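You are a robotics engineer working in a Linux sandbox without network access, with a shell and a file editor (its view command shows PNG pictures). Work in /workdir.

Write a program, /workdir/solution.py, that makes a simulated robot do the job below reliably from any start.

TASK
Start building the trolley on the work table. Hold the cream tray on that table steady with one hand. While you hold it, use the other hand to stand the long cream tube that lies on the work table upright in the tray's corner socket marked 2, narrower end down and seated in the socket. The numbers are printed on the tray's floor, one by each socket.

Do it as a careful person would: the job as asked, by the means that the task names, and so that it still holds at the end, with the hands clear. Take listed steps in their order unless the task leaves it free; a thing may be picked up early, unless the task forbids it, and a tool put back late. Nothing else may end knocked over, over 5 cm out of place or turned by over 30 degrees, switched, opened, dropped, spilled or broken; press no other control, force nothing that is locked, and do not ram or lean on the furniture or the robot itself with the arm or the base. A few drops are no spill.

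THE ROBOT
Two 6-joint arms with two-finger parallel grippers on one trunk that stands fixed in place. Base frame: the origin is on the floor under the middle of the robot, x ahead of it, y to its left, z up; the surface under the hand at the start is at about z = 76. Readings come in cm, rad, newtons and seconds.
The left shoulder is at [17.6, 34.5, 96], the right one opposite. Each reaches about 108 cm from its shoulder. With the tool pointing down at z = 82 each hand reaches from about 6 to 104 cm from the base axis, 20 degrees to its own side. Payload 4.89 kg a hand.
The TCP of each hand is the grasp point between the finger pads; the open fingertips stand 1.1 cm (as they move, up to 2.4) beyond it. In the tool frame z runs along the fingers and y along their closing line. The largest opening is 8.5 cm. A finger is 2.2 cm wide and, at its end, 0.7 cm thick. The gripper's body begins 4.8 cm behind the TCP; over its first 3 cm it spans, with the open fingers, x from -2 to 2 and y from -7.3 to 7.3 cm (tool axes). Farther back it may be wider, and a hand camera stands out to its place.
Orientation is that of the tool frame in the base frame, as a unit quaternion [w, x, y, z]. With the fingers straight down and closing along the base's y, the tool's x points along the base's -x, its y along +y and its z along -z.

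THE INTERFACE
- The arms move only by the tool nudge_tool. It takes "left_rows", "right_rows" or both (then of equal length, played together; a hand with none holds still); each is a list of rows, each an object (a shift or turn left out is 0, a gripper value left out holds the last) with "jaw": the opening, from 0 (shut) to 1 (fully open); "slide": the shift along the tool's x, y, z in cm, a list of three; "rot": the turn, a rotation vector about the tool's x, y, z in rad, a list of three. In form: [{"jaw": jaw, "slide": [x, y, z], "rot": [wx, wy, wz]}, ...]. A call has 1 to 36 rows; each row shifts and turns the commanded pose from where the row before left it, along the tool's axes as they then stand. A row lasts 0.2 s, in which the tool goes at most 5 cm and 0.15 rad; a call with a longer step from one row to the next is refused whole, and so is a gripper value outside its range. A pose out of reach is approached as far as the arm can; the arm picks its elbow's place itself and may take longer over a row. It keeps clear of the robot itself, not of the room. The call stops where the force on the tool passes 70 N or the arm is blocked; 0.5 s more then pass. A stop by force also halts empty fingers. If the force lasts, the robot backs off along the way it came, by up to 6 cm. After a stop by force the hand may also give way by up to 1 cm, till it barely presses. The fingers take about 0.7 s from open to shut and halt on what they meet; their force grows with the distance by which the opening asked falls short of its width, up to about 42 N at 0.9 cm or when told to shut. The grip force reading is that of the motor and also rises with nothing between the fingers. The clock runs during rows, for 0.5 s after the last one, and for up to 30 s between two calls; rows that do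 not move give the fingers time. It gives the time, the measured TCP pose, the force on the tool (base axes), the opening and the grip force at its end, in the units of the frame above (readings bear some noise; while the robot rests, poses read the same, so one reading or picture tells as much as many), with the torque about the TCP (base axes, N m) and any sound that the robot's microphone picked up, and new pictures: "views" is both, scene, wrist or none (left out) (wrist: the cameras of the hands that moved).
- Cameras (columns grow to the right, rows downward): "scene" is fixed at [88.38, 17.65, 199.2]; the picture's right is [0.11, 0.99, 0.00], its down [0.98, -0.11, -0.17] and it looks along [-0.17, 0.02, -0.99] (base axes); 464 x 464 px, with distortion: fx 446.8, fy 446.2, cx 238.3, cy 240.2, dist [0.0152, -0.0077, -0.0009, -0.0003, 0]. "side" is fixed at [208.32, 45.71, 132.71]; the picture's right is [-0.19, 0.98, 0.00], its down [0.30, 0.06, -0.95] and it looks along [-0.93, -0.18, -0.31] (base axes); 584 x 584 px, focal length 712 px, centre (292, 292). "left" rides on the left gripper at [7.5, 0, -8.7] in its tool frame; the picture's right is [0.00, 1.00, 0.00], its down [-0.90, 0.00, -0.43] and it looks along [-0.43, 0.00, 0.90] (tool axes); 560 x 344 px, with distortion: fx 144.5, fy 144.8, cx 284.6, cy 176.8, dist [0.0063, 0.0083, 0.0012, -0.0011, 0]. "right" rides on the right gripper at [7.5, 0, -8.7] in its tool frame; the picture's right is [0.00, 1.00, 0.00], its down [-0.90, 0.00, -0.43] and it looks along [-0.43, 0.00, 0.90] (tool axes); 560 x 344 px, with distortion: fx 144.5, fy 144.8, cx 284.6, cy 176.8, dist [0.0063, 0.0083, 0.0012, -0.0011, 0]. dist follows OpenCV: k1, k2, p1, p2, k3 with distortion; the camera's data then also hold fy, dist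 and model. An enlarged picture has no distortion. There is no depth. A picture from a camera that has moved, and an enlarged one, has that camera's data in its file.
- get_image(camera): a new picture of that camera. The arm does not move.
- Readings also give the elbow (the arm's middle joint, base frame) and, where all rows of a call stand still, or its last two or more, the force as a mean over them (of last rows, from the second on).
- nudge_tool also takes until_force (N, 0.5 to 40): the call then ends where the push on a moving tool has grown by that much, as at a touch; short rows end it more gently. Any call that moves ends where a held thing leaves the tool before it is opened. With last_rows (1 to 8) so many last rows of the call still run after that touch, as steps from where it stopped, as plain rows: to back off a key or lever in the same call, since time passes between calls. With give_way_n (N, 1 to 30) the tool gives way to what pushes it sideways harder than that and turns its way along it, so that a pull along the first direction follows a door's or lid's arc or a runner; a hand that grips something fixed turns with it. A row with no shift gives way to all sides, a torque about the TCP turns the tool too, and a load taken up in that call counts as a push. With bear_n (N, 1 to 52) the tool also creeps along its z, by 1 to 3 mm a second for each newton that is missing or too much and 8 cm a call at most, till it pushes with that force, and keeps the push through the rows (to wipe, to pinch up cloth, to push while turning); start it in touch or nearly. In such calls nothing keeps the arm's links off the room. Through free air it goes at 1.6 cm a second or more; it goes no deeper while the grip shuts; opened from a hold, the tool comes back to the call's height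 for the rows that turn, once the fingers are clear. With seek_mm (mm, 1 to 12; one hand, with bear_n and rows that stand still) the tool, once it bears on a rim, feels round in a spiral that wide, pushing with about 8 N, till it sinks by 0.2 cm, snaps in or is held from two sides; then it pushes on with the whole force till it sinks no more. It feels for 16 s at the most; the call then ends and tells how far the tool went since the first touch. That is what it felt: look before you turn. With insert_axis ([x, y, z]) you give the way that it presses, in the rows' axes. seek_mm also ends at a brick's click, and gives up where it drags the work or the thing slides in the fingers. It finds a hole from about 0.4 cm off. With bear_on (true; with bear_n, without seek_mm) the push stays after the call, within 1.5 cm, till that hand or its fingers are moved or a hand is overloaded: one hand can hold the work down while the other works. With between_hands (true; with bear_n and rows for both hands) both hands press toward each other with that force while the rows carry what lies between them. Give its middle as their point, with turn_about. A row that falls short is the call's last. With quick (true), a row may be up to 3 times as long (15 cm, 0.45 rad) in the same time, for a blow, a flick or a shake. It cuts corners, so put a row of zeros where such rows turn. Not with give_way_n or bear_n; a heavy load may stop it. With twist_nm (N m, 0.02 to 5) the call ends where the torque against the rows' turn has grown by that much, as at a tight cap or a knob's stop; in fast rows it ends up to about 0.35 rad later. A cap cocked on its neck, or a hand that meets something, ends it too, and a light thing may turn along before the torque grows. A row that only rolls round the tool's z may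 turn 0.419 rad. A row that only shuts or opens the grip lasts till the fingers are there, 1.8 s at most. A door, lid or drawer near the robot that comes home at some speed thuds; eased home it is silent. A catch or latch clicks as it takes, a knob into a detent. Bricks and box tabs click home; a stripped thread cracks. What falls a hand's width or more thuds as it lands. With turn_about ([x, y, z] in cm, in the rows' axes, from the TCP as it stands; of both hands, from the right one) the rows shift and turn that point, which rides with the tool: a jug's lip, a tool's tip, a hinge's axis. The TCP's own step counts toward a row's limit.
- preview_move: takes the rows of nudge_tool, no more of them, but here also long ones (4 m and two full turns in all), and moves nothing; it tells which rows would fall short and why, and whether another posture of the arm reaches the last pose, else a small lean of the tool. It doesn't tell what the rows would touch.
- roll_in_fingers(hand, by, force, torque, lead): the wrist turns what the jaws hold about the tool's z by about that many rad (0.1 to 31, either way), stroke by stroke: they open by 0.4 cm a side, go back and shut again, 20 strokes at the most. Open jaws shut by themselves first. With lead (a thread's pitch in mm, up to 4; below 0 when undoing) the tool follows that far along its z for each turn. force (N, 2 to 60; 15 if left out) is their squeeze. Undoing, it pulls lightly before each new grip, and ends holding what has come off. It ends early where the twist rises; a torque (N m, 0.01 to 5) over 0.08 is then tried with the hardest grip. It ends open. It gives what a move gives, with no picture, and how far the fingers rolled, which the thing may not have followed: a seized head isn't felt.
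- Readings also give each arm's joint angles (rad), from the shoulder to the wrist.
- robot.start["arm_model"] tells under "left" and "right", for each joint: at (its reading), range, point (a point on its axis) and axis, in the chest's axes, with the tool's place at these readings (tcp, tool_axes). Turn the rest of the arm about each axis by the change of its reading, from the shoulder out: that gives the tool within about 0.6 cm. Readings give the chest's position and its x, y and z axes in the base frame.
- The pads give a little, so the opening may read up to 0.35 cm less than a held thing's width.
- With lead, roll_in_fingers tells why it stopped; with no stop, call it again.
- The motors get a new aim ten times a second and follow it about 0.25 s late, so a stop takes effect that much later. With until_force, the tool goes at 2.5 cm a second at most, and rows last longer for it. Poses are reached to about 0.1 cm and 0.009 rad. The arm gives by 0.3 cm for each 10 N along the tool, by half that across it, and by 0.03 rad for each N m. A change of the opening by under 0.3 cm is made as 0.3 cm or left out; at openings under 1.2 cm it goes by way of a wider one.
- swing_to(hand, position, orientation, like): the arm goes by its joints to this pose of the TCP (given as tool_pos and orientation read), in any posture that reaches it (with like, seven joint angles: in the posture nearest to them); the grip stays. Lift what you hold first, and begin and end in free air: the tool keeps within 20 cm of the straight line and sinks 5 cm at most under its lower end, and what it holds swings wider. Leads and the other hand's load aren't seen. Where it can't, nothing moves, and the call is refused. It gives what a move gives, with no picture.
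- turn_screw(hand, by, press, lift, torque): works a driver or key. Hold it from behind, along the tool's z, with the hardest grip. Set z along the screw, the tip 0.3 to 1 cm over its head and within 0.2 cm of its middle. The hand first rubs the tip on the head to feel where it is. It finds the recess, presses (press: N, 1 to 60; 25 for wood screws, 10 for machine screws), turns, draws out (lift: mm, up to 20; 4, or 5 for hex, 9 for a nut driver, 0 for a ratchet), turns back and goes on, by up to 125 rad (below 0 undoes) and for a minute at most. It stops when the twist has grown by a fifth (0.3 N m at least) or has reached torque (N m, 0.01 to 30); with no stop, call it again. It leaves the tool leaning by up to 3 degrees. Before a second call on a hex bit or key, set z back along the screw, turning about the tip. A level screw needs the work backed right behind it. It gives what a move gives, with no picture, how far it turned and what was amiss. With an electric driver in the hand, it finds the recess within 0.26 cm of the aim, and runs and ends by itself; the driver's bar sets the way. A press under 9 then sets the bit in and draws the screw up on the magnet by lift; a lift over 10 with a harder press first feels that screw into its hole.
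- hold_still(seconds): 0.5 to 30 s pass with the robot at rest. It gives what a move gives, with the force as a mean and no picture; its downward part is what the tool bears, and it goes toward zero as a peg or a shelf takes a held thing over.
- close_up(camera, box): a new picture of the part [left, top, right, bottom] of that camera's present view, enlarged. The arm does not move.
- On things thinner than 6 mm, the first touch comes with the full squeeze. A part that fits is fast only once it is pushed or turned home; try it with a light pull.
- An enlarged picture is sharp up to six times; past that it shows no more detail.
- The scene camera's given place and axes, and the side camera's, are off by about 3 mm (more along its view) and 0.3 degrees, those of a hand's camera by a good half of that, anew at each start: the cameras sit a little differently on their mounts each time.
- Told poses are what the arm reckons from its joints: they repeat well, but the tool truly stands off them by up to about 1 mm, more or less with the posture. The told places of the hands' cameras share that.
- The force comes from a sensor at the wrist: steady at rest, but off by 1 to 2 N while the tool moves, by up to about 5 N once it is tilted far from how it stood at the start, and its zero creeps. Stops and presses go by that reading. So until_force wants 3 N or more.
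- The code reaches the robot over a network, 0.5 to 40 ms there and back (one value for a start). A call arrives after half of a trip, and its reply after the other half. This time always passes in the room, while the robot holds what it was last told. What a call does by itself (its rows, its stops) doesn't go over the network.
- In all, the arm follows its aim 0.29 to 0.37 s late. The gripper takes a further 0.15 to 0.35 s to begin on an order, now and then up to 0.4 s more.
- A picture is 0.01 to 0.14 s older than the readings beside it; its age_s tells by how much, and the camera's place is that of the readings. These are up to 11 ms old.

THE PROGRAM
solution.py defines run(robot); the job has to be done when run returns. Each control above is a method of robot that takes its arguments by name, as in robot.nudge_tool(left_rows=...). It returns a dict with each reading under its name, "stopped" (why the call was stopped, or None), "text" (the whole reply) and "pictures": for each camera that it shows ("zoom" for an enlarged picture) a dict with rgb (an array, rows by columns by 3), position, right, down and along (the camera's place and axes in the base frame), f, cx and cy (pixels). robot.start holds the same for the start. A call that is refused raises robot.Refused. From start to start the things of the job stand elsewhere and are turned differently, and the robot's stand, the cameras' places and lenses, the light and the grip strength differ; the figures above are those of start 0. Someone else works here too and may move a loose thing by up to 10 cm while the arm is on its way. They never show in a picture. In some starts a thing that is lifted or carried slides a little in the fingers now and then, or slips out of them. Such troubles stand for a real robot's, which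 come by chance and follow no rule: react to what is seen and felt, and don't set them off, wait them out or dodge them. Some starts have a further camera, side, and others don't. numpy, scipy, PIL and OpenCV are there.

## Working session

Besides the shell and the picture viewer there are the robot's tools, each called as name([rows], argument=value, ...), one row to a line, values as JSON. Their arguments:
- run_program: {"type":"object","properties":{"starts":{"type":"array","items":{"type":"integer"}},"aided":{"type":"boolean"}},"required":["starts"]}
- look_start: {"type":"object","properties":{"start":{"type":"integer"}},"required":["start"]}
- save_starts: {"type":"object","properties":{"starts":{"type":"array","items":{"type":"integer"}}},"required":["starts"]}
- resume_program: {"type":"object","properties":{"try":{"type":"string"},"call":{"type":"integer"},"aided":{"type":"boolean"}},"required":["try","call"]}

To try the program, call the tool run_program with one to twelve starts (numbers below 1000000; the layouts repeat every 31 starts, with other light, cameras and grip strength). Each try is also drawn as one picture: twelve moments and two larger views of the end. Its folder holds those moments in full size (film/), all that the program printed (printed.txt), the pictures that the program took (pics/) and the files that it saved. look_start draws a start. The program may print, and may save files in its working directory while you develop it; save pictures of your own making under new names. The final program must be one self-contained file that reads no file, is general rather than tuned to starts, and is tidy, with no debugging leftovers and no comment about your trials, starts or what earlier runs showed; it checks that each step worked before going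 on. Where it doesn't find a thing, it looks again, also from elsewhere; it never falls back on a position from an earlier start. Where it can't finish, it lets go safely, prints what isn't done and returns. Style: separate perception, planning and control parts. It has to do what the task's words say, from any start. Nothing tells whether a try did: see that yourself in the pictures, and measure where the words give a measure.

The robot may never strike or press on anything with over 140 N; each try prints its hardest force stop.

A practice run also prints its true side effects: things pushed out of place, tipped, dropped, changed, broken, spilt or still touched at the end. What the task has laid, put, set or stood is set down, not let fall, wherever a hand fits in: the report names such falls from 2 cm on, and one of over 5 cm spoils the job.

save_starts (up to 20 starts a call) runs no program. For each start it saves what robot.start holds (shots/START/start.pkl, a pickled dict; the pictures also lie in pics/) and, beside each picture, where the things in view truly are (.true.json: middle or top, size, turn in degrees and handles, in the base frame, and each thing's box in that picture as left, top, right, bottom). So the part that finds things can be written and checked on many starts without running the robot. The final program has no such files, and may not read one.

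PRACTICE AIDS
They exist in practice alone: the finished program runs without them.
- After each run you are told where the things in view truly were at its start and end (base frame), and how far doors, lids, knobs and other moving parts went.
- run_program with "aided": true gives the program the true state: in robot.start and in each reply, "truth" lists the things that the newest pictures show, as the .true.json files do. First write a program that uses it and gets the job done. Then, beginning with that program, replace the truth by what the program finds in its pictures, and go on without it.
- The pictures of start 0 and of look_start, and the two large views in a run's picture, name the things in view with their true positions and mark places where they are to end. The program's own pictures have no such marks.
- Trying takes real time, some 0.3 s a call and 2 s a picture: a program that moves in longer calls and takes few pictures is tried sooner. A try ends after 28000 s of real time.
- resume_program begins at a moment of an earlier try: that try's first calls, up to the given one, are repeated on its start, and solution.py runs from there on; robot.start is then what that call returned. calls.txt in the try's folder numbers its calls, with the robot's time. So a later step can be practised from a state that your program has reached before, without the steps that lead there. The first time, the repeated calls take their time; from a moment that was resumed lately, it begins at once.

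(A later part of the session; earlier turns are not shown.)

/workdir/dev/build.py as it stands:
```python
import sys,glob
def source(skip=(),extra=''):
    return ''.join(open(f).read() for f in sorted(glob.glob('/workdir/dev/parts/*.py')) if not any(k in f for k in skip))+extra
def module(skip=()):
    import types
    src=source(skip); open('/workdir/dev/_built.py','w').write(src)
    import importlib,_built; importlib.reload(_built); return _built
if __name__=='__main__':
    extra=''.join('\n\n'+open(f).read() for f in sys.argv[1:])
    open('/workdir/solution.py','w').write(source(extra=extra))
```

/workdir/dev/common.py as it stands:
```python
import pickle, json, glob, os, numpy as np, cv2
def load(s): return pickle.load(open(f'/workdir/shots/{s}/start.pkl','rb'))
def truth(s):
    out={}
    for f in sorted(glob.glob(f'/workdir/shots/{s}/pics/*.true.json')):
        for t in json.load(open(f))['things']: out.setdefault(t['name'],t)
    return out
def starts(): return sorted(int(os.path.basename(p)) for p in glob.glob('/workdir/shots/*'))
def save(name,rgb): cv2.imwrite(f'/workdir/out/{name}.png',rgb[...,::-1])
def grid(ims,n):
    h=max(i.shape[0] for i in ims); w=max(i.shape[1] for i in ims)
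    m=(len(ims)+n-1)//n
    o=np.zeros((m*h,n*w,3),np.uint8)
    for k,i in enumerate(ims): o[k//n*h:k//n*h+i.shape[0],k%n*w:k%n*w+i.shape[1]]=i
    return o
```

```bash
cd /workdir; cat dev/parts/30_planning.py dev/parts/40_control.py
```

```text
# ======================================================================================
# Planning
# ======================================================================================

REAL_JOINTS = [0, 1, 3, 4, 5, 6]
CAMERA_IN_TOOL = np.array([7.5, 0.0, -8.7])
GRIP_LEAN = np.radians(30)      # the fingers lean toward the tip, so the hand's camera sees it
GRIP_FROM_TIP = 12.0
GRIP_ABOVE_AXIS = 1.0
LOOK_HEIGHT = 9.0
HOVER = 1.5                     # the tip's height over the rim while it is being aligned
TRUNK_POLE = capsule([-2.0, 0.0, 80.0], [-2.0, 0.0, 175.0], 6.0)[None]


def other_hand(hand):
    return HANDS[1 - HANDS.index(hand)]


class Arm:
    """Closed-form kinematics of one arm, elbow up, and a capsule model of its links."""

    def __init__(self, start, hand):
        model = start["arm_model"][hand]
        points = np.array(model["point"])[REAL_JOINTS] + start["chest position"]
        axes = np.array(model["axis"])[REAL_JOINTS]
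        tcp = np.array(model["tcp"]) + start["chest position"]
        self.side = np.sign(axes[0, 2])
        self.base = points[0]
        self.upper = np.linalg.norm(np.cross(points[2] - points[1], axes[1]))
        self.fore = np.linalg.norm(np.cross(points[3] - points[2], axes[1]))
        self.offset = (points[4] - points[0]) @ axes[1]
        self.wrist = abs((points[5] - points[4]) @ axes[4])
        self.hand = abs((tcp - points[4]) @ axes[5])
        self.limits = np.array(model["range"])[REAL_JOINTS] + [0.1, -0.1]
        self.limits[2, 0] = 0.22
        self.limits[4] = (0.45, np.pi - 0.45)

    def _chain(self, q):
        out = level(self.side * q[0])
        across = level(self.side * q[0] + np.pi / 2)
        elbow = self.base + self.upper * (np.sin(q[1]) * out + np.cos(q[1]) * UP)
        bend = q[1] + q[2]
        wrist = elbow + self.fore * (np.sin(bend) * out + np.cos(bend) * UP)
        pitch = bend - q[3]
        link = np.cos(pitch) * out - np.sin(pitch) * UP
        normal = np.sin(pitch) * out + np.cos(pitch) * UP
        z = -np.sin(q[4]) * normal + self.side * np.cos(q[4]) * across
        beside = -np.sin(q[4]) * across - self.side * np.cos(q[4]) * normal
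        x = -np.cos(q[5]) * link - self.side * np.sin(q[5]) * beside
        y = self.side * np.sin(q[5]) * link - np.cos(q[5]) * beside
        place = wrist + self.offset * across + self.wrist * link + self.hand * z
        return Pose(place, np.column_stack([x, y, z])), elbow, wrist, across, link

    def pose(self, q):
        return self._chain(q)[0]

    def joints(self, pose):
        """The joint angles for a pose, or None where it is out of reach."""
        x, z = pose.axes[:, 0], pose.axes[:, 2]
        centre = pose.place - self.hand * z - self.base
        radius = np.hypot(centre[0], centre[1])
        if radius < abs(self.offset) + 8:
            return None
        swing = azimuth(centre) - np.arcsin(self.offset / radius)
        out, across = level(swing), level(swing + np.pi / 2)
        size = np.hypot(z @ out, z[2])
        if size < 0.2:
            return None
        link = (z @ out * UP - z[2] * out) / size
        wrist = centre - self.wrist * link
        forward, height = wrist @ out, wrist[2]
        cosine = ((forward ** 2 + height ** 2 - self.upper ** 2 - self.fore ** 2)
                  / (2 * self.upper * self.fore))
        if abs(cosine) > 1:
            return None
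        elbow = np.arccos(cosine)
        shoulder = (np.arctan2(forward, height)
                    - np.arctan2(self.fore * np.sin(elbow), self.upper + self.fore * cosine))
        pitch = shoulder + elbow - np.arctan2(-link[2], link @ out)
        beside = (z @ across * z - across) / size
        q = np.array([self.side * swing, shoulder, elbow, (pitch + 1.3) % (2 * np.pi) - 1.3,
                      np.arctan2(size, self.side * z @ across),
                      np.arctan2(-self.side * x @ beside, -x @ link)])
        return q if np.all((q >= self.limits[:, 0]) & (q <= self.limits[:, 1])) else None

    def strain(self, q):
        """A cost that grows as the arm is stretched or its joints near their ends."""
        span = np.sqrt(self.upper ** 2 + self.fore ** 2 + 2 * self.upper * self.fore * np.cos(q[2]))
        spare = self.upper + self.fore - span
        return (4 / (spare + 0.5) + 0.6 * (q[4] - np.pi / 2) ** 2 + 0.03 * abs(q[5])
                + 3 * max(0, abs(q[5]) - 2.6) + 3 * max(0, q[2] - 2.4))

    def body(self, q):
        """Capsules from the shoulder out; the last three are the camera and the fingers."""
        pose, elbow, wrist, across, link = self._chain(q)
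        inward = self.side * across
        x, y, z = pose.axes.T
        tcp, bend = pose.place, wrist + self.offset * across
        camera = tcp + pose.axes @ CAMERA_IN_TOOL
        return np.array([
            capsule(self.base, self.base + 15 * inward, 7.0),
            capsule(self.base + 13.8 * inward, elbow + 13.8 * inward, 6.0),
            capsule(elbow, elbow + 16 * inward, 6.5),
            capsule(elbow, wrist, 5.0),
            capsule(wrist - 2 * inward, bend, 4.5),
            capsule(bend - 2 * link, bend + self.wrist * link, 4.5),
            capsule(tcp - (self.hand + 2) * z, tcp - 10 * z, 4.3),
            capsule(tcp - 6 * z - 5 * y, tcp - 6 * z + 5 * y, 2.4),
            capsule(camera - y, camera + y, 2.6),
            capsule(tcp - 4 * z - 5.5 * y, tcp + 0.6 * z - 4.6 * y, 1.1),
            capsule(tcp - 4 * z + 5.5 * y, tcp + 0.6 * z + 4.6 * y, 1.1)])

    @property
    def park(self):
        """A posture beside the work, out of the other arm's way and the cameras' view."""
        return np.array([-0.85, -0.25, 1.95, 1.70, np.pi / 2, -0.3])


def lowest(capsules):
    return float((np.minimum(capsules[:, 2], capsules[:, 5]) - capsules[:, 6]).min())


def leaning_axes(along, approach, lean):
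    """Tool axes with the camera toward along and the fingers leaning that way from approach."""
    x = np.cos(lean) * along - np.sin(lean) * approach
    z = np.sin(lean) * along + np.cos(lean) * approach
    return np.column_stack([x, np.cross(z, x), z])


@dataclass(frozen=True, eq=False)
class Grip:
    """A way to take the tube: where along it, how far leaning, the camera to which end."""
    from_tip: float
    lean: float
    camera_to: int = 1

    def pose(self, tube, approach=-UP):
        approach = unit(approach - (approach @ tube.heading) * tube.heading)
        return Pose(tube.at(self.from_tip) - GRIP_ABOVE_AXIS * approach,
                    leaning_axes(self.camera_to * tube.heading, approach, self.lean))

    @property
    def held(self):
        """The tube in the tool's frame."""
        tube = lying_tube(np.zeros(3), 0.0)
        return tube.seen_from(self.pose(tube))


STANDING_GRIP = Grip(GRIP_FROM_TIP, GRIP_LEAN)


@dataclass(frozen=True, eq=False)
class Hold:
    """A way to hold the tray, in the tray's own axes."""
    local: Pose

    def pose(self, tray):
        return Pose(tray.outward(self.local.place), tray.axes @ self.local.axes)


@dataclass(frozen=True, eq=False)
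class Roles:
    """Which hand stands the tube and from which side, and how the other holds the tray."""
    stander: str
    facing: float
    hold: Hold
    cost: float

    @property
    def holder(self):
        return other_hand(self.stander)


def standing_pose(held, tip, facing):
    """The tool pose that has the held tube upright with its tip at this place."""
    axes = leaning_axes(-UP, level(facing), GRIP_LEAN)
    axes = turn_onto(axes @ held.heading, -UP) @ axes
    return Pose(tip - axes @ held.tip, axes)


def wall_holds():
    """Candidate grips on the tray's walls, each with a cost for how much the hand leans."""
    for axis, sign in itertools.product((0, 1), (1, -1)):
        normal, along = sign * np.eye(3)[axis], np.eye(3)[1 - axis]
        span = SOCKET_GRID[1 - axis] - 6.0
        for offset, camera_to, lean, tilt in itertools.product(
                np.linspace(-span, span, 7), (1, -1), (-15, 0, 15, 25, 35, 45, 52), (0, 6, 12)):
            place = normal * (SOCKET_GRID[axis] + WALL_MIDDLE) + along * offset - 0.7 * UP
            approach = -np.cos(np.radians(tilt)) * UP - np.sin(np.radians(tilt)) * normal
            axes = leaning_axes(camera_to * along, approach, np.radians(lean))
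            yield Hold(Pose(place, axes)), abs(lean) / 60 + tilt / 3


class Planner:
    """Chooses grips, places and collision-free routes for the two arms."""

    def __init__(self, start):
        self.arms = {hand: Arm(start, hand) for hand in HANDS}
        self.random = np.random.default_rng(0)

    def reach(self, hand, poses):
        """Joint angles for poses that follow one another closely, or None if one fails."""
        chain = []
        for pose in poses:
            q = self.arms[hand].joints(pose)
            if q is None or (chain and abs(q[5] - chain[-1][5]) > 2.0):
                return None
            chain.append(q)
        return chain

    def _strain(self, hand, chain):
        return max(self.arms[hand].strain(q) for q in chain)

    def standing_chain(self, hand, socket, facing):
        """Joint angles with the tube seated, hovering, and let go of."""
        seated = standing_pose(STANDING_GRIP.held, socket - SPIGOT_LENGTH * UP, facing)
        return self.reach(hand, [seated, seated.shifted(7 * UP),
                                 seated.shifted(3 * UP - 9 * level(facing))])

    def roles(self, tray, stander):
        """The best way for this hand to stand the tube while the other holds, or None."""
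        holder = other_hand(stander)
        arm, holder_arm = self.arms[stander], self.arms[holder]
        stands = []
        for facing in azimuth(tray.socket - arm.base) + np.radians(np.arange(-70, 71, 7)):
            chain = self.standing_chain(stander, tray.socket, facing)
            if chain:
                body = np.vstack([arm.body(q) for q in chain]
                                 + [Tube(tray.socket + 3 * UP, -UP).body()])
                stands.append((self._strain(stander, chain), facing, body))
        if not stands:
            return None
        holds = []
        for hold, cost in wall_holds():
            pose = hold.pose(tray)
            chain = self.reach(holder, [pose, pose.shifted(LOOK_HEIGHT * UP)])
            if chain and np.linalg.norm(pose.place - tray.socket) > 15:
                holds.append((cost + self._strain(holder, chain), hold, chain))
        best = None
        for hold_cost, hold, chain in sorted(holds, key=lambda entry: entry[0]):
            if best and hold_cost + min(entry[0] for entry in stands) >= best.cost:
                break
            bodies = [holder_arm.body(q) for q in chain]
            if lowest(bodies[0][:-2]) < RIM_Z - 0.3:
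                continue
            for stand_cost, facing, body in stands:
                if best and hold_cost + stand_cost >= best.cost:
                    continue
                gap = capsule_gap(np.vstack(bodies), body)
                cost = hold_cost + stand_cost + 0.25 * max(0, 12 - gap)
                if gap > 3 and (best is None or cost < best.cost):
                    best = Roles(stander, facing, hold, cost)
        return best

    def grip_cost(self, hand, grip, tube, tray):
        """The cost of taking or laying the tube with this grip, or None if it can't be done."""
        pose = grip.pose(tube)
        chain = self.reach(hand, [pose, pose.shifted(LOOK_HEIGHT * UP)])
        if chain is None:
            return None
        body = self.arms[hand].body(chain[0])
        if lowest(body[:-2]) < RIM_Z - 1.0 or capsule_gap(body[4:], tray.walls()) < 0.5:
            return None
        return self._strain(hand, chain)

    def relay(self, tube, tray, stander, is_free):
        """A hand, grip and free place to lay the tube so that stander can take it, or None."""
        movers = []
        for hand, from_tip, lean, camera_to in itertools.product(
                HANDS, (17.0, 13.0, 21.0), np.radians([0, 15, 30, 42]), (1, -1)):
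            grip = Grip(from_tip, lean, camera_to)
            cost = self.grip_cost(hand, grip, tube, tray)
            if cost is not None:
                movers.append((cost + lean + abs(from_tip - 17.0) / 8, hand, grip))
        movers.sort(key=lambda entry: entry[0])
        places = []
        for dx, dy in itertools.product(np.arange(-45, 46, 5.0), repeat=2):
            for angle in np.radians(np.arange(0, 360, 15)):
                laid = lying_tube(tube.middle + [dx, dy, 0], angle)
                cost = (self.grip_cost(stander, STANDING_GRIP, laid, tray)
                        if is_free(laid) else None)
                if cost is not None:
                    places.append((cost + 0.025 * np.hypot(dx, dy)
                                   + 0.15 * angle_between(laid.heading, tube.heading), laid))
        best, best_cost = None, np.inf
        for place_cost, laid in sorted(places, key=lambda entry: entry[0]):
            for take_cost, hand, grip in movers:
                if place_cost + take_cost >= best_cost:
                    break
                lay_cost = self.grip_cost(hand, grip, laid, tray)
                if lay_cost is not None and place_cost + take_cost + lay_cost < best_cost:
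                    best, best_cost = (hand, grip, laid), place_cost + take_cost + lay_cost
        return best

    def _margin(self, hand, q, obstacles, held, floor):
        """By how much a posture keeps the wanted distances from everything."""
        arm = self.arms[hand]
        body = arm.body(q)
        margins = [lowest(body[2:]) - floor, capsule_gap(body[2:], obstacles) - 2.5,
                   capsule_gap(body[6:], body[[0, 1, 3]]) - 1.0]
        if held is not None:
            load = held.carried_by(arm.pose(q)).body()
            margins += [lowest(load) - floor, capsule_gap(load, np.vstack([obstacles, body[:4]])) - 2.5]
        return min(margins)

    def route(self, hand, start, goal, obstacles, held=None, floor=RIM_Z + 2.0):
        """Joint waypoints from start to goal that keep above floor and clear of obstacles."""
        arm = self.arms[hand]
        obstacles = np.vstack([obstacles, TRUNK_POLE])
        least = min(0.0, *(self._margin(hand, q, obstacles, held, floor) for q in (start, goal)))

        def is_clear(points):
                count = int(np.abs((b - a) * [3, 3, 2, 1.3, 1.3, 0.7]).sum() / 0.15) + 2
                if any(self._margin(hand, q, obstacles, held, floor) < least - 0.3
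                       for q in np.linspace(a, b, count)):
                    return False
            return True

        def raised(q, height):
            lifted = arm.joints(arm.pose(q).shifted(height * UP))
            return lifted if lifted is not None else q - [0, height / 90, 0, 0, 0, 0]

        def candidates():
            yield [start, goal]
            for height in (4, 8, 14, 22):
                yield [start, raised((start + goal) / 2, height), goal]
                yield [start, raised(start, height), raised(goal, height), goal]
            for spread in np.linspace(0.15, 0.8, 300):
                vias = [start + (goal - start) * k + self.random.normal(0, spread, 6) * [1, 0.6, 0.8, 0.6, 0.4, 0.6]
                        for k in np.sort(self.random.random(self.random.integers(1, 3)))]
                yield [start, *(np.clip(q, *arm.limits.T) for q in vias), goal]

        for points in candidates():
            if is_clear(points):
                return points
        raise Trouble(f"no clear route for the {hand} arm")

    def poses_along(self, hand, waypoints, stride, twist):
        """Tool poses along joint waypoints, starting and ending gently."""
        arm = self.arms[hand]
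        poses = []
        for a, b in zip(waypoints, waypoints[1:]):
            shares = np.linspace(0, 1, 31)
            samples = [arm.pose(a + (b - a) * share) for share in shares]
            steps = [before.step_to(after) for before, after in zip(samples, samples[1:])]
            rows = np.r_[0, np.cumsum([max(np.linalg.norm(shift) / stride, np.linalg.norm(turn) / twist, 1e-6)
                                       for shift, turn in steps])]
            count = int(rows[-1]) + 3
            speeds = np.minimum(1.0, np.minimum(np.arange(count) + 1, count - np.arange(count)) / 2.5)
            poses += [arm.pose(a + (b - a) * share) for share in
                      np.interp(np.cumsum(speeds) / speeds.sum() * rows[-1], rows, shares)]
        return poses


# ======================================================================================
# Control
# ======================================================================================

MAX_ROWS = 36


class Driver:
    """Turns poses into calls of the robot and keeps its newest readings."""

    def __init__(self, robot):
        self.robot = robot
        self.readings = robot.start

    def pose(self, hand):
        w, x, y, z = self.readings[f"{hand}_orientation"]
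        return Pose(np.array(self.readings[f"{hand}_tool_pos"]),
                    Rotation.from_quat([x, y, z, w]).as_matrix())

    def joints(self, hand):
        return np.array(self.readings[f"{hand}_joint angles"])[REAL_JOINTS]

    def opening(self, hand):
        return self.readings[f"{hand}_grip_width"]

    def force(self, hand):
        return np.array(self.readings[f"{hand}_wrist_force"])

    def _nudge(self, **arguments):
        self.readings = self.robot.nudge_tool(**arguments)
        return self.readings["stopped"]

    def _rows(self, hand, poses):
        steps = (a.step_to(b) for a, b in zip([self.pose(hand), *poses], poses))
        return [{"slide": shift.tolist(), "rot": turn.tolist()} for shift, turn in steps]

    def follow(self, paths, **options):
        """Runs each hand through its poses; gives the reason if that was stopped."""
        for first in range(0, max(map(len, paths.values())), MAX_ROWS):
            rows = {f"{hand}_rows": self._rows(hand, poses[first:first + MAX_ROWS])
                    for hand, poses in paths.items() if len(poses) > first}
            count = max(map(len, rows.values()))
            stopped = self._nudge(**{name: some + [{}] * (count - len(some))
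                                     for name, some in rows.items()}, **options)
            if stopped:
                return stopped
        return None

    def straight(self, hand, goal, stride=1.5, **options):
        return self.follow({hand: self.pose(hand).line_to(goal, stride)}, **options)

    def set_jaws(self, hand, opening):
        self._nudge(**{f"{hand}_rows": [{"jaw": opening / FULL_OPENING}, {}, {}]})

    def rest(self, seconds=0.5):
        self.readings = self.robot.hold_still(seconds=seconds)
```

```bash
cd /workdir; cat dev/exp1.py; echo ------; cat dev/exp3.py; echo -----; cat dev/t_plan.py dev/pr.py
```

```text
import pickle
def run(robot):
    try: run2(robot)
    except SystemExit: print('gave up')
def run2(robot):
    D=Driver(robot); P=Planner(robot.start); shots=[]
    def true():
        t={x['name']:x for x in D.readings['truth']}
        return t
    def things():
        t=true(); tr=t['base tray']; tu=t['trolley post']
        return Tray(np.array([*tr['centre'][:2],RIM_Z]),np.radians(tr['yaw']),0), lying_tube(tu['centre'],np.radians(tu['yaw']-90))
    def log(tag,h):
        r=D.readings; print(tag,'t',r['t'],h,r[h+'_tool_pos'],'F',r[h+'_wrist_force'],'T',r[h+'_torque'],'w',r[h+'_grip_width'],r[h+'_gripper_force'],'stop',r['stopped'],[l for l in r['text'].split('\n') if not l.startswith(('t:','left_','right_','chest','left joints','right joints'))])
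    def snap(tag,cam,box=None):
        r=robot.get_image(camera=cam) if box is None else robot.close_up(camera=cam,box=box)
        shots.append((tag,cam,list(r['pictures'].values())[0],{k:v for k,v in D.readings.items() if k!='pictures'},r.get('truth')))
        print('   snap',tag,cam,[t for t in r.get('truth',[]) if t['name']!='base tray socket number 2'])
        pickle.dump(shots,open('shots.pkl','wb'))
    def zoom_at(tag,cam,p,half):
        c=robot.start['pictures'].get(cam)
        if c is None: return
        d=p-c['position']; z=d@c['along']; u=c['cx']+c['f']*(d@c['right'])/z; v=c['cy']+c['f']*(d@c['down'])/z; k=c['f']*half/z
        try: snap(tag,cam,[int(u-k),int(v-k),int(u+k),int(v+k)])
        except robot.Refused as e: print('refused',e)
    def go(h,goal,held=None,floor=RIM_Z+2):
        o=other_hand(h); q=goal if isinstance(goal,np.ndarray) else P.arms[h].joints(goal)
        w=P.route(h,D.joints(h),q,P.arms[o].body(D.joints(o)),held,floor)
        poses=P.poses_along(h,w,4.0 if held is None else 3,0.12 if held is None else .1)
        st=D.follow({h:poses}); log(f'go({len(w)},{len(poses)})',h); print('    err',np.round(np.concatenate(D.pose(h).step_to(poses[-1])),3))
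        if st: raise SystemExit
    tray,tube=things()
    for h in HANDS: go(h,P.arms[h].park)
    snap('parked','scene')
    rs=[r for r in (P.roles(tray,h) for h in HANDS) if r]
    R=min(rs,key=lambda r:r.cost+(3 if P.grip_cost(r.stander,STANDING_GRIP,tube,tray) is None else 0))
    h=R.stander; o=R.holder; print(R)
    def take(h,grip,tube):
        for k in range(3):
            g=grip.pose(tube); go(h,g.shifted(LOOK_HEIGHT*UP)); snap('pick_look',h)
            D.straight(h,g.shifted(3*UP)); snap('pick_near',h)
            t={x['name']:x for x in shots[-1][4]}['trolley post']
            if np.linalg.norm(np.array(t['centre'])-tube.middle)<0.5: break
            y=np.radians(t['yaw']-90)
            if level(y)@tube.heading<0: y+=np.pi
            tube=lying_tube(t['centre'],y); D.straight(h,g.shifted(LOOK_HEIGHT*UP))
        D.straight(h,g,0.5,until_force=8); log('down',h)
        D.set_jaws(h,0); log('shut',h); snap('gripped',h); zoom_at('gripped','side',D.pose(h).place,7); snap('gripped',h,[160,0,410,200])
        D.straight(h,g.shifted(LOOK_HEIGHT*UP)); log('lifted',h); D.rest(); log('rest',h); snap('lifted',h); snap('lifted',h,[160,0,410,200])
    if P.grip_cost(h,STANDING_GRIP,tube,tray) is None:
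        free=lambda t: tray.distance_outside(np.array([t.at(k) for k in np.linspace(0,34,8)])).min()>9 and min(t.tip[0],t.at(34)[0])>tube.middle[0]-18
        m,grip,laid=P.relay(tube,tray,h,free); print(m,grip,laid)
        take(m,grip,tube)
        g=grip.pose(laid); go(m,g.shifted(LOOK_HEIGHT*UP),grip.held)
        D.straight(m,g.shifted(1*UP)); D.straight(m,g.shifted(-0.5*UP),0.2,until_force=4); log('laid',m)
        D.set_jaws(m,FULL_OPENING); log('open',m); snap('laid',m)
        D.straight(m,g.shifted(LOOK_HEIGHT*UP)); go(m,P.arms[m].park); snap('laid','scene')
        D.readings=dict(D.readings,truth=shots[-1][4]); tube=things()[1]
    take(h,STANDING_GRIP,tube); held=STANDING_GRIP.held
    wait=standing_pose(held,tray.socket+8*UP-10*level(R.facing),R.facing)
    go(h,wait,held); snap('wait',h); zoom_at('wait','side',D.pose(h).place,7); snap('wait',h,[160,0,410,200])
    hp=R.hold.pose(tray); go(o,hp.shifted(LOOK_HEIGHT*UP)); snap('hold_look',o); snap('hold_look','scene')
    D.set_jaws(o,5.0)
    D.straight(o,hp.shifted(3*UP)); D.straight(o,hp,0.5,until_force=8); log('hold down',o)
    D.set_jaws(o,0); log('hold shut',o); snap('hold',o); zoom_at('hold','side',D.pose(o).place,7)
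    D._nudge(**{o+'_rows':[{}]*5},bear_n=8,bear_on=True); log('bear',o)
    D.rest(); log('rest',o)
    if D.opening(h)<3: raise SystemExit
    for dz in (4,1.5,0.5):
        D.straight(h,standing_pose(held,tray.socket+dz*UP,R.facing)); log('hover',h); snap(f'hover{dz}',h); snap(f'hover{dz}',h,[230,0,340,100])
    D.straight(h,standing_pose(held,tray.socket-2.6*UP,R.facing),0.15,until_force=8); log('insert',h); log('   ',o); snap('ins',h,[230,0,340,100])
    D.rest(); log('rest',h)
    D.straight(h,standing_pose(held,tray.socket-2.8*UP,R.facing),0.1,until_force=25); log('push',h); log('   ',o); snap('push',h,[230,0,340,100])
    D.rest(); log('rest',h); zoom_at('push','side',tray.socket,7)
    D.set_jaws(h,FULL_OPENING); log('open',h); snap('open',h)
    D.straight(h,D.pose(h).shifted(3*UP-9*level(R.facing))); snap('back',h); snap('back',h,[230,50,340,200])
    D.set_jaws(o,5.0); log('open',o); D.straight(o,hp.shifted(LOOK_HEIGHT*UP)); snap('end','scene')
------
import pickle
def run(robot):
    D=Driver(robot); h='right'; ims=[]
    c=robot.get_image(camera='side')['pictures']['side']
    def snap():
        p=D.pose(h).place
        d=p-c['position']; z=d@c['along']; u=c['cx']+c['f']*(d@c['right'])/z; v=c['cy']+c['f']*(d@c['down'])/z; k=c['f']*6/z
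        r=robot.close_up(camera='side',box=[int(u-k),int(v-k),int(u+k),int(v+k)]); t={x['name']:x for x in r['truth']}.get('trolley post')
        r=D.readings; print('t',r['t'],r[h+'_tool_pos'],'F',r[h+'_wrist_force'],'w',r[h+'_grip_width'],r[h+'_gripper_force'],(r['stopped'] or '')[:60],t and (t['centre'],t['yaw'],t['tilt'],t['foot_top_z']))
    snap()
    for k in range(10):
        D.straight(h,D.pose(h).shifted(1.0*UP),1.5); snap()
-----
import build,time; from common import *
S=build.module(); globals().update({k:v for k,v in vars(S).items() if not k.startswith('_')})
def true_things(t):
    tr=t['base tray']; tu=t['trolley post']
    return Tray(np.array([*tr['centre'][:2],RIM_Z]),np.radians(tr['yaw']),0), lying_tube(tu['centre'],np.radians(tu['yaw']-90))
if __name__=='__main__':
  for s in range(31):
    d=load(s); P=Planner(d); tray,tube=true_things(truth(s))
    if s==0:
        for h in HANDS:
            A=P.arms[h]; print(A.pose(A.park))
            for k in range(200):
                q=np.random.uniform(A.limits[:,0],A.limits[:,1]); p=A.pose(q); assert abs(np.linalg.det(p.axes)-1)<1e-6
            q=np.array([.3,.2,1.5,1.2,1.1,.7]); print(A.joints(A.pose(q)))
            q=np.array(d[h+'_joint angles'])[REAL_JOINTS]; print(A.pose(q))
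    t0=time.time(); line=f'{s:2d}'
    for h in HANDS:
        r=P.roles(tray,h); g=P.grip_cost(h,STANDING_GRIP,tube,tray)
        line+=f' | {h} pick {g if g is None else round(g,2)} '
        if r:
            hp=r.hold.pose(tray); line+=f'cost {r.cost:.2f} facing {np.degrees(r.facing):.0f} hold {hp.place[:2].round()} z {r.hold.local.axes[:,2].round(2)}'
            if g is None:
                free=lambda t: tray.distance_outside(np.array([t.at(k) for k in np.linspace(0,34,8)])).min()>9 and min(t.tip[0],t.at(34)[0])>tube.middle[0]-18
                rl=P.relay(tube,tray,h,free)
                line+=' relay '+(f'{rl[0]} {rl[1].from_tip} {rl[1].lean:.2f} {rl[1].camera_to} d={(rl[2].middle-tube.middle)[:2].round()} {np.degrees(azimuth(rl[2].heading)):.0f}' if rl else 'none')
    print(line,f'{time.time()-t0:.1f}s')
import sys,re
for l in open(sys.argv[1]):
    l=l.rstrip()
    if l.startswith('   snap'):
        m=re.findall(r"'name': '(\w+ \w+)', 'centre': (\[.*?\]).*?'yaw': (\S+), 'tilt': (\d+)",l); l=' '.join(l.split()[:3]); l='      '+l+' '+' '.join(f'{a[1]} {a[2]} {a[3]}' for a in m)
    print(l[:230])
```

```bash
cd /workdir/dev; python -c "
from common import *
ims=[load(s)['pictures']['scene']['rgb'] for s in range(12)]
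save('a',grid(ims,4))
d=load(0); print(d.keys()); print({k:(v if k!='rgb' else v.shape) for k,v in d['pictures']['scene'].items()})
print(d['text'])
print(truth(0))
"
```

```text
dict_keys(['stopped', 'text', 't', 'left_tool_pos', 'left_orientation', 'left_wrist_force', 'left_torque', 'left_grip_width', 'left_gripper_force', 'left_joint angles', 'left_elbow', 'right_tool_pos', 'right_orientation', 'right_wrist_force', 'right_torque', 'right_grip_width', 'right_gripper_force', 'right_joint angles', 'right_elbow', 'chest position', 'chest axes', 'pictures', 'arm_model'])
{'position': array([ 88.38,  17.65, 199.2 ]), 'right': array([0.1076, 0.9942, 0.    ]), 'down': array([ 0.98  , -0.106 , -0.1684]), 'along': array([-0.1674,  0.0181, -0.9857]), 'f': 446.8, 'cx': 238.3, 'cy': 240.2, 'fy': 446.2, 'dist': array([ 0.0152, -0.0077, -0.0009, -0.0003,  0.    ]), 'model': 'radial', 'age_s': 0.126, 'rgb': (464, 464, 3)}
t: 0.0
left_tool_pos: [37.23, 65.3, 104.36]
left_orientation: [0.0, 0.0, 1.0, 0.0]
left_wrist_force: [0.0, 0.0, 0.0]
left_torque: [0.0, 0.0, 0.0]
left_grip_width: 8.51
left_gripper_force: 0.1
left_joint angles: [-0.991, -0.279, 0.0, 2.063, 1.784, 1.571, -0.991]
left_elbow: [0.19, 31.8, 136.78]
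right_tool_pos: [54.41, -13.42, 108.43]
right_orientation: [0.0, 0.0, 1.0, 0.001]
right_wrist_force: [0.0, 0.0, 0.0]
right_torque: [0.0, 0.0, 0.0]
right_grip_width: 8.51
right_gripper_force: 0.0
right_joint angles: [0.293, 0.136, 0.0, 1.574, 1.712, 1.571, 0.293]
right_elbow: [11.3, -39.71, 138.11]
chest position: [0.01, 0.01, 96.0]
chest axes: [[1.0, -0.0002, 0.0], [0.0002, 1.0, 0.0], [0.0, 0.0, 1.0]]
{'base tray': {'name': 'base tray', 'centre': [93.0, 37.2, 78.3], 'size': [37.2, 54.2, 4.5], 'yaw': -6.0, 'tilt': 0, 'foot_top_z': [76.0, 80.5], 'box': [118, 240, 287, 315]}, 'trolley post': {'name': 'trolley post', 'centre': [70.2, -15.1, 77.7], 'size': [3.5, 3.5, 34.0], 'yaw': -124.0, 'tilt': 90, 'foot_top_z': [75.7, 79.7], 'box': [9, 204, 45, 282]}, 'base tray socket number 2': {'name': 'base tray socket number 2', 'top': [106.8, 10.6, 78.5], 'size': [3.4, 3.4], 'yaw': -6.0}}
```

View /workdir/out/a.png

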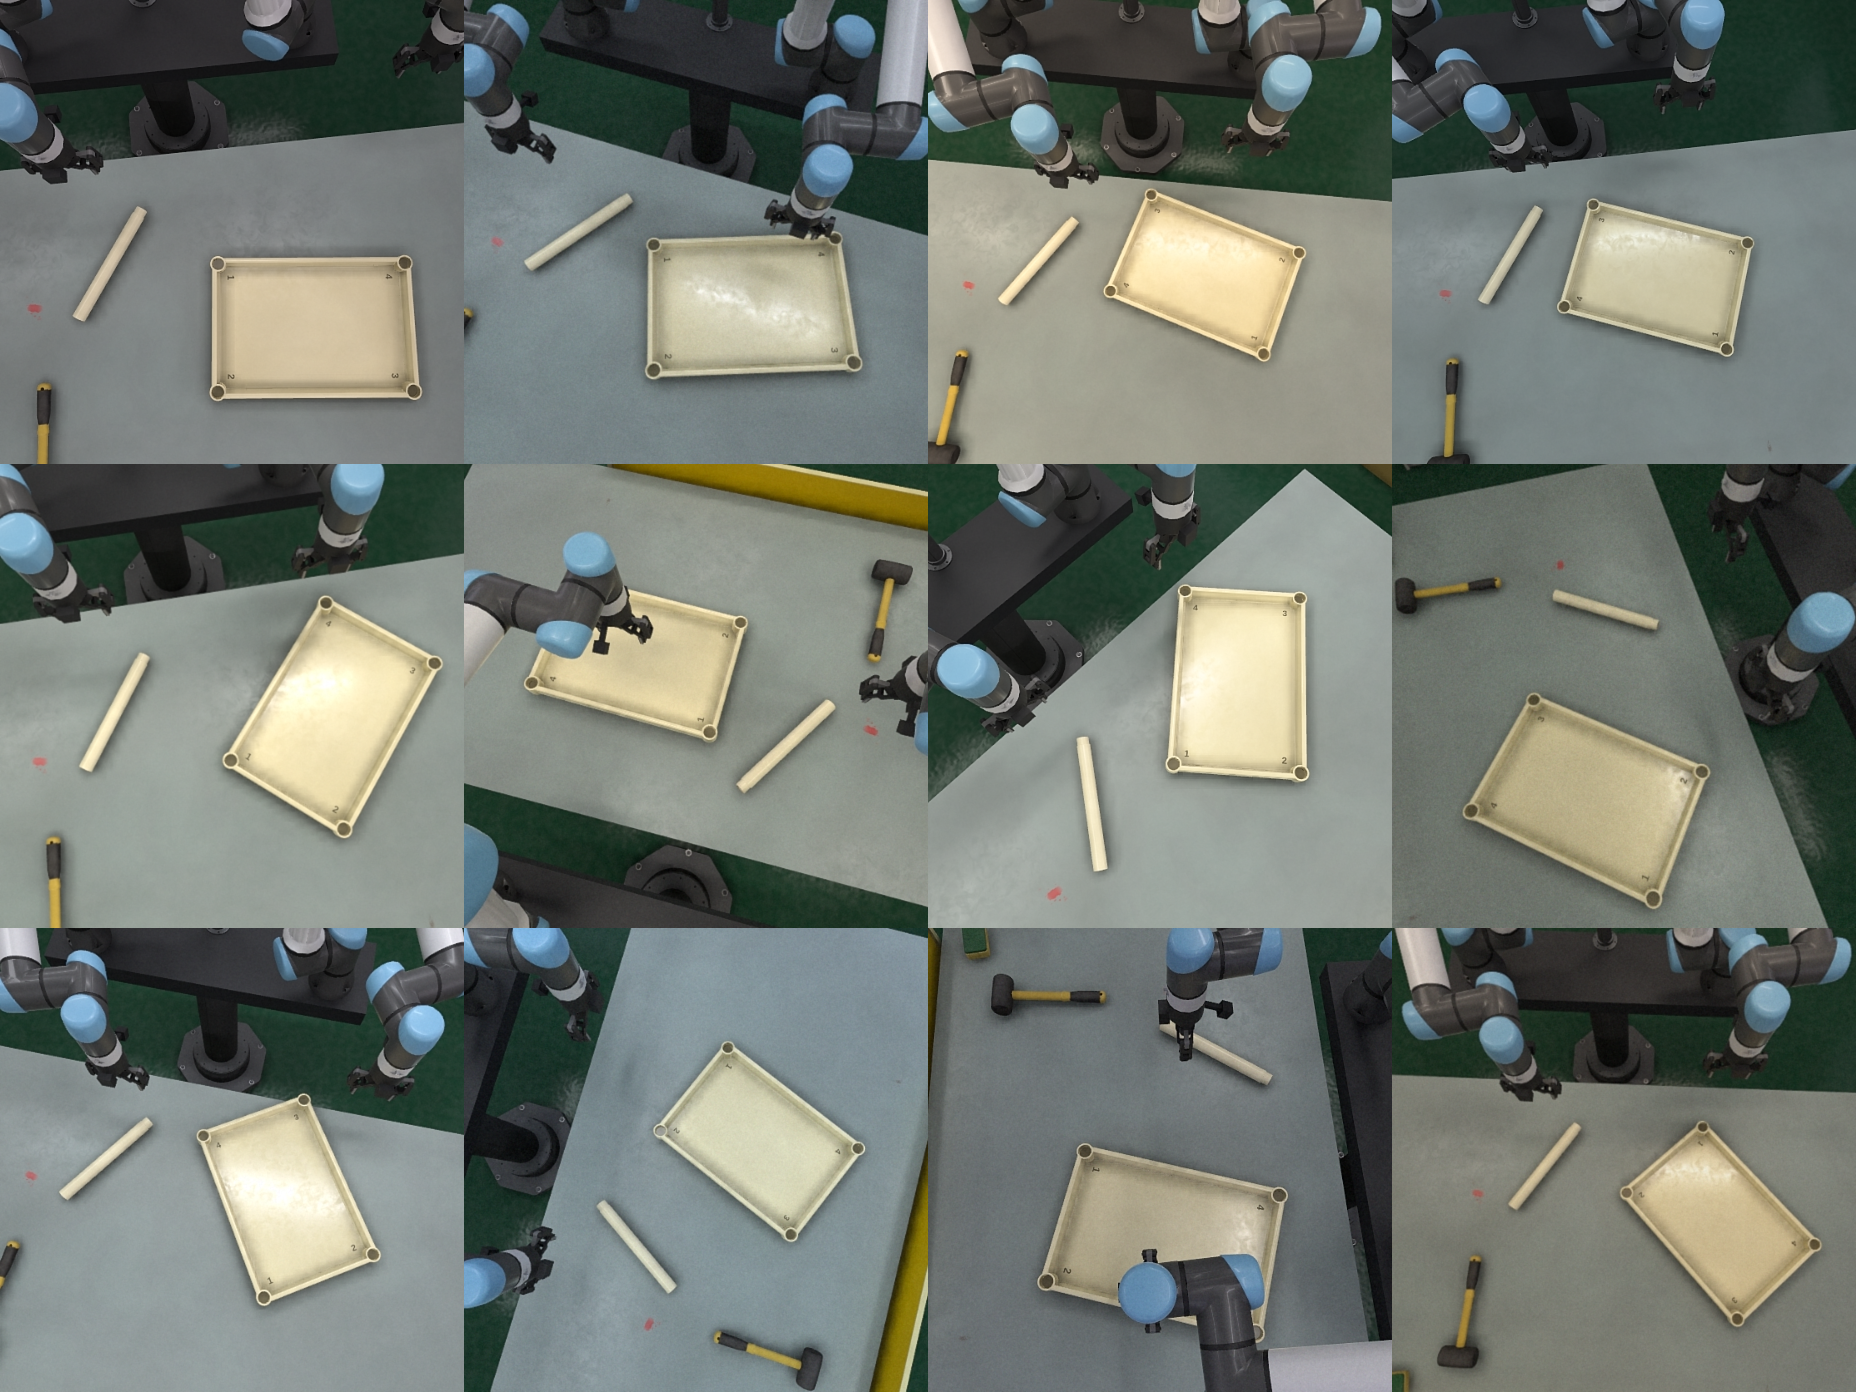

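```bash
cd /workdir/dev; python -c "
from common import *
sh=pickle.load(open('../runs/006_start26/shots.pkl','rb'))
for i,s in enumerate(sh): print(i,s[0],s[1],s[2]['rgb'].shape,s[2]['f'])
ims=[s[2]['rgb'] for s in sh if s[1] in('left','right')]
save('a',grid(ims[:12],3)); save('b',grid(ims[12:24],3))
"
```

```text
0 parked scene (464, 464, 3) 364.1
1 pick_look right (344, 560, 3) 144.5
2 pick_near right (344, 560, 3) 144.5
3 gripped right (344, 560, 3) 144.5
4 gripped side (584, 584, 3) 6174.7
5 gripped right (344, 560, 3) 253.6
6 lifted right (344, 560, 3) 144.5
7 lifted right (344, 560, 3) 253.6
8 wait right (344, 560, 3) 144.5
9 wait side (584, 584, 3) 6091.3
10 wait right (344, 560, 3) 253.6
11 hold_look left (344, 560, 3) 144.5
12 hold_look scene (464, 464, 3) 364.1
13 hold left (344, 560, 3) 144.5
14 hold side (584, 584, 3) 5778.9
15 hover4 right (344, 560, 3) 144.5
16 hover4 right (344, 560, 3) 515.5
17 hover1.5 right (344, 560, 3) 144.5
18 hover1.5 right (344, 560, 3) 515.5
19 hover0.5 right (344, 560, 3) 144.5
20 hover0.5 right (344, 560, 3) 515.5
21 ins right (344, 560, 3) 515.5
22 push right (344, 560, 3) 515.5
23 push side (584, 584, 3) 6091.3
24 open right (344, 560, 3) 144.5
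25 back right (344, 560, 3) 144.5
26 back right (344, 560, 3) 333.7
27 end scene (464, 464, 3) 364.1
```

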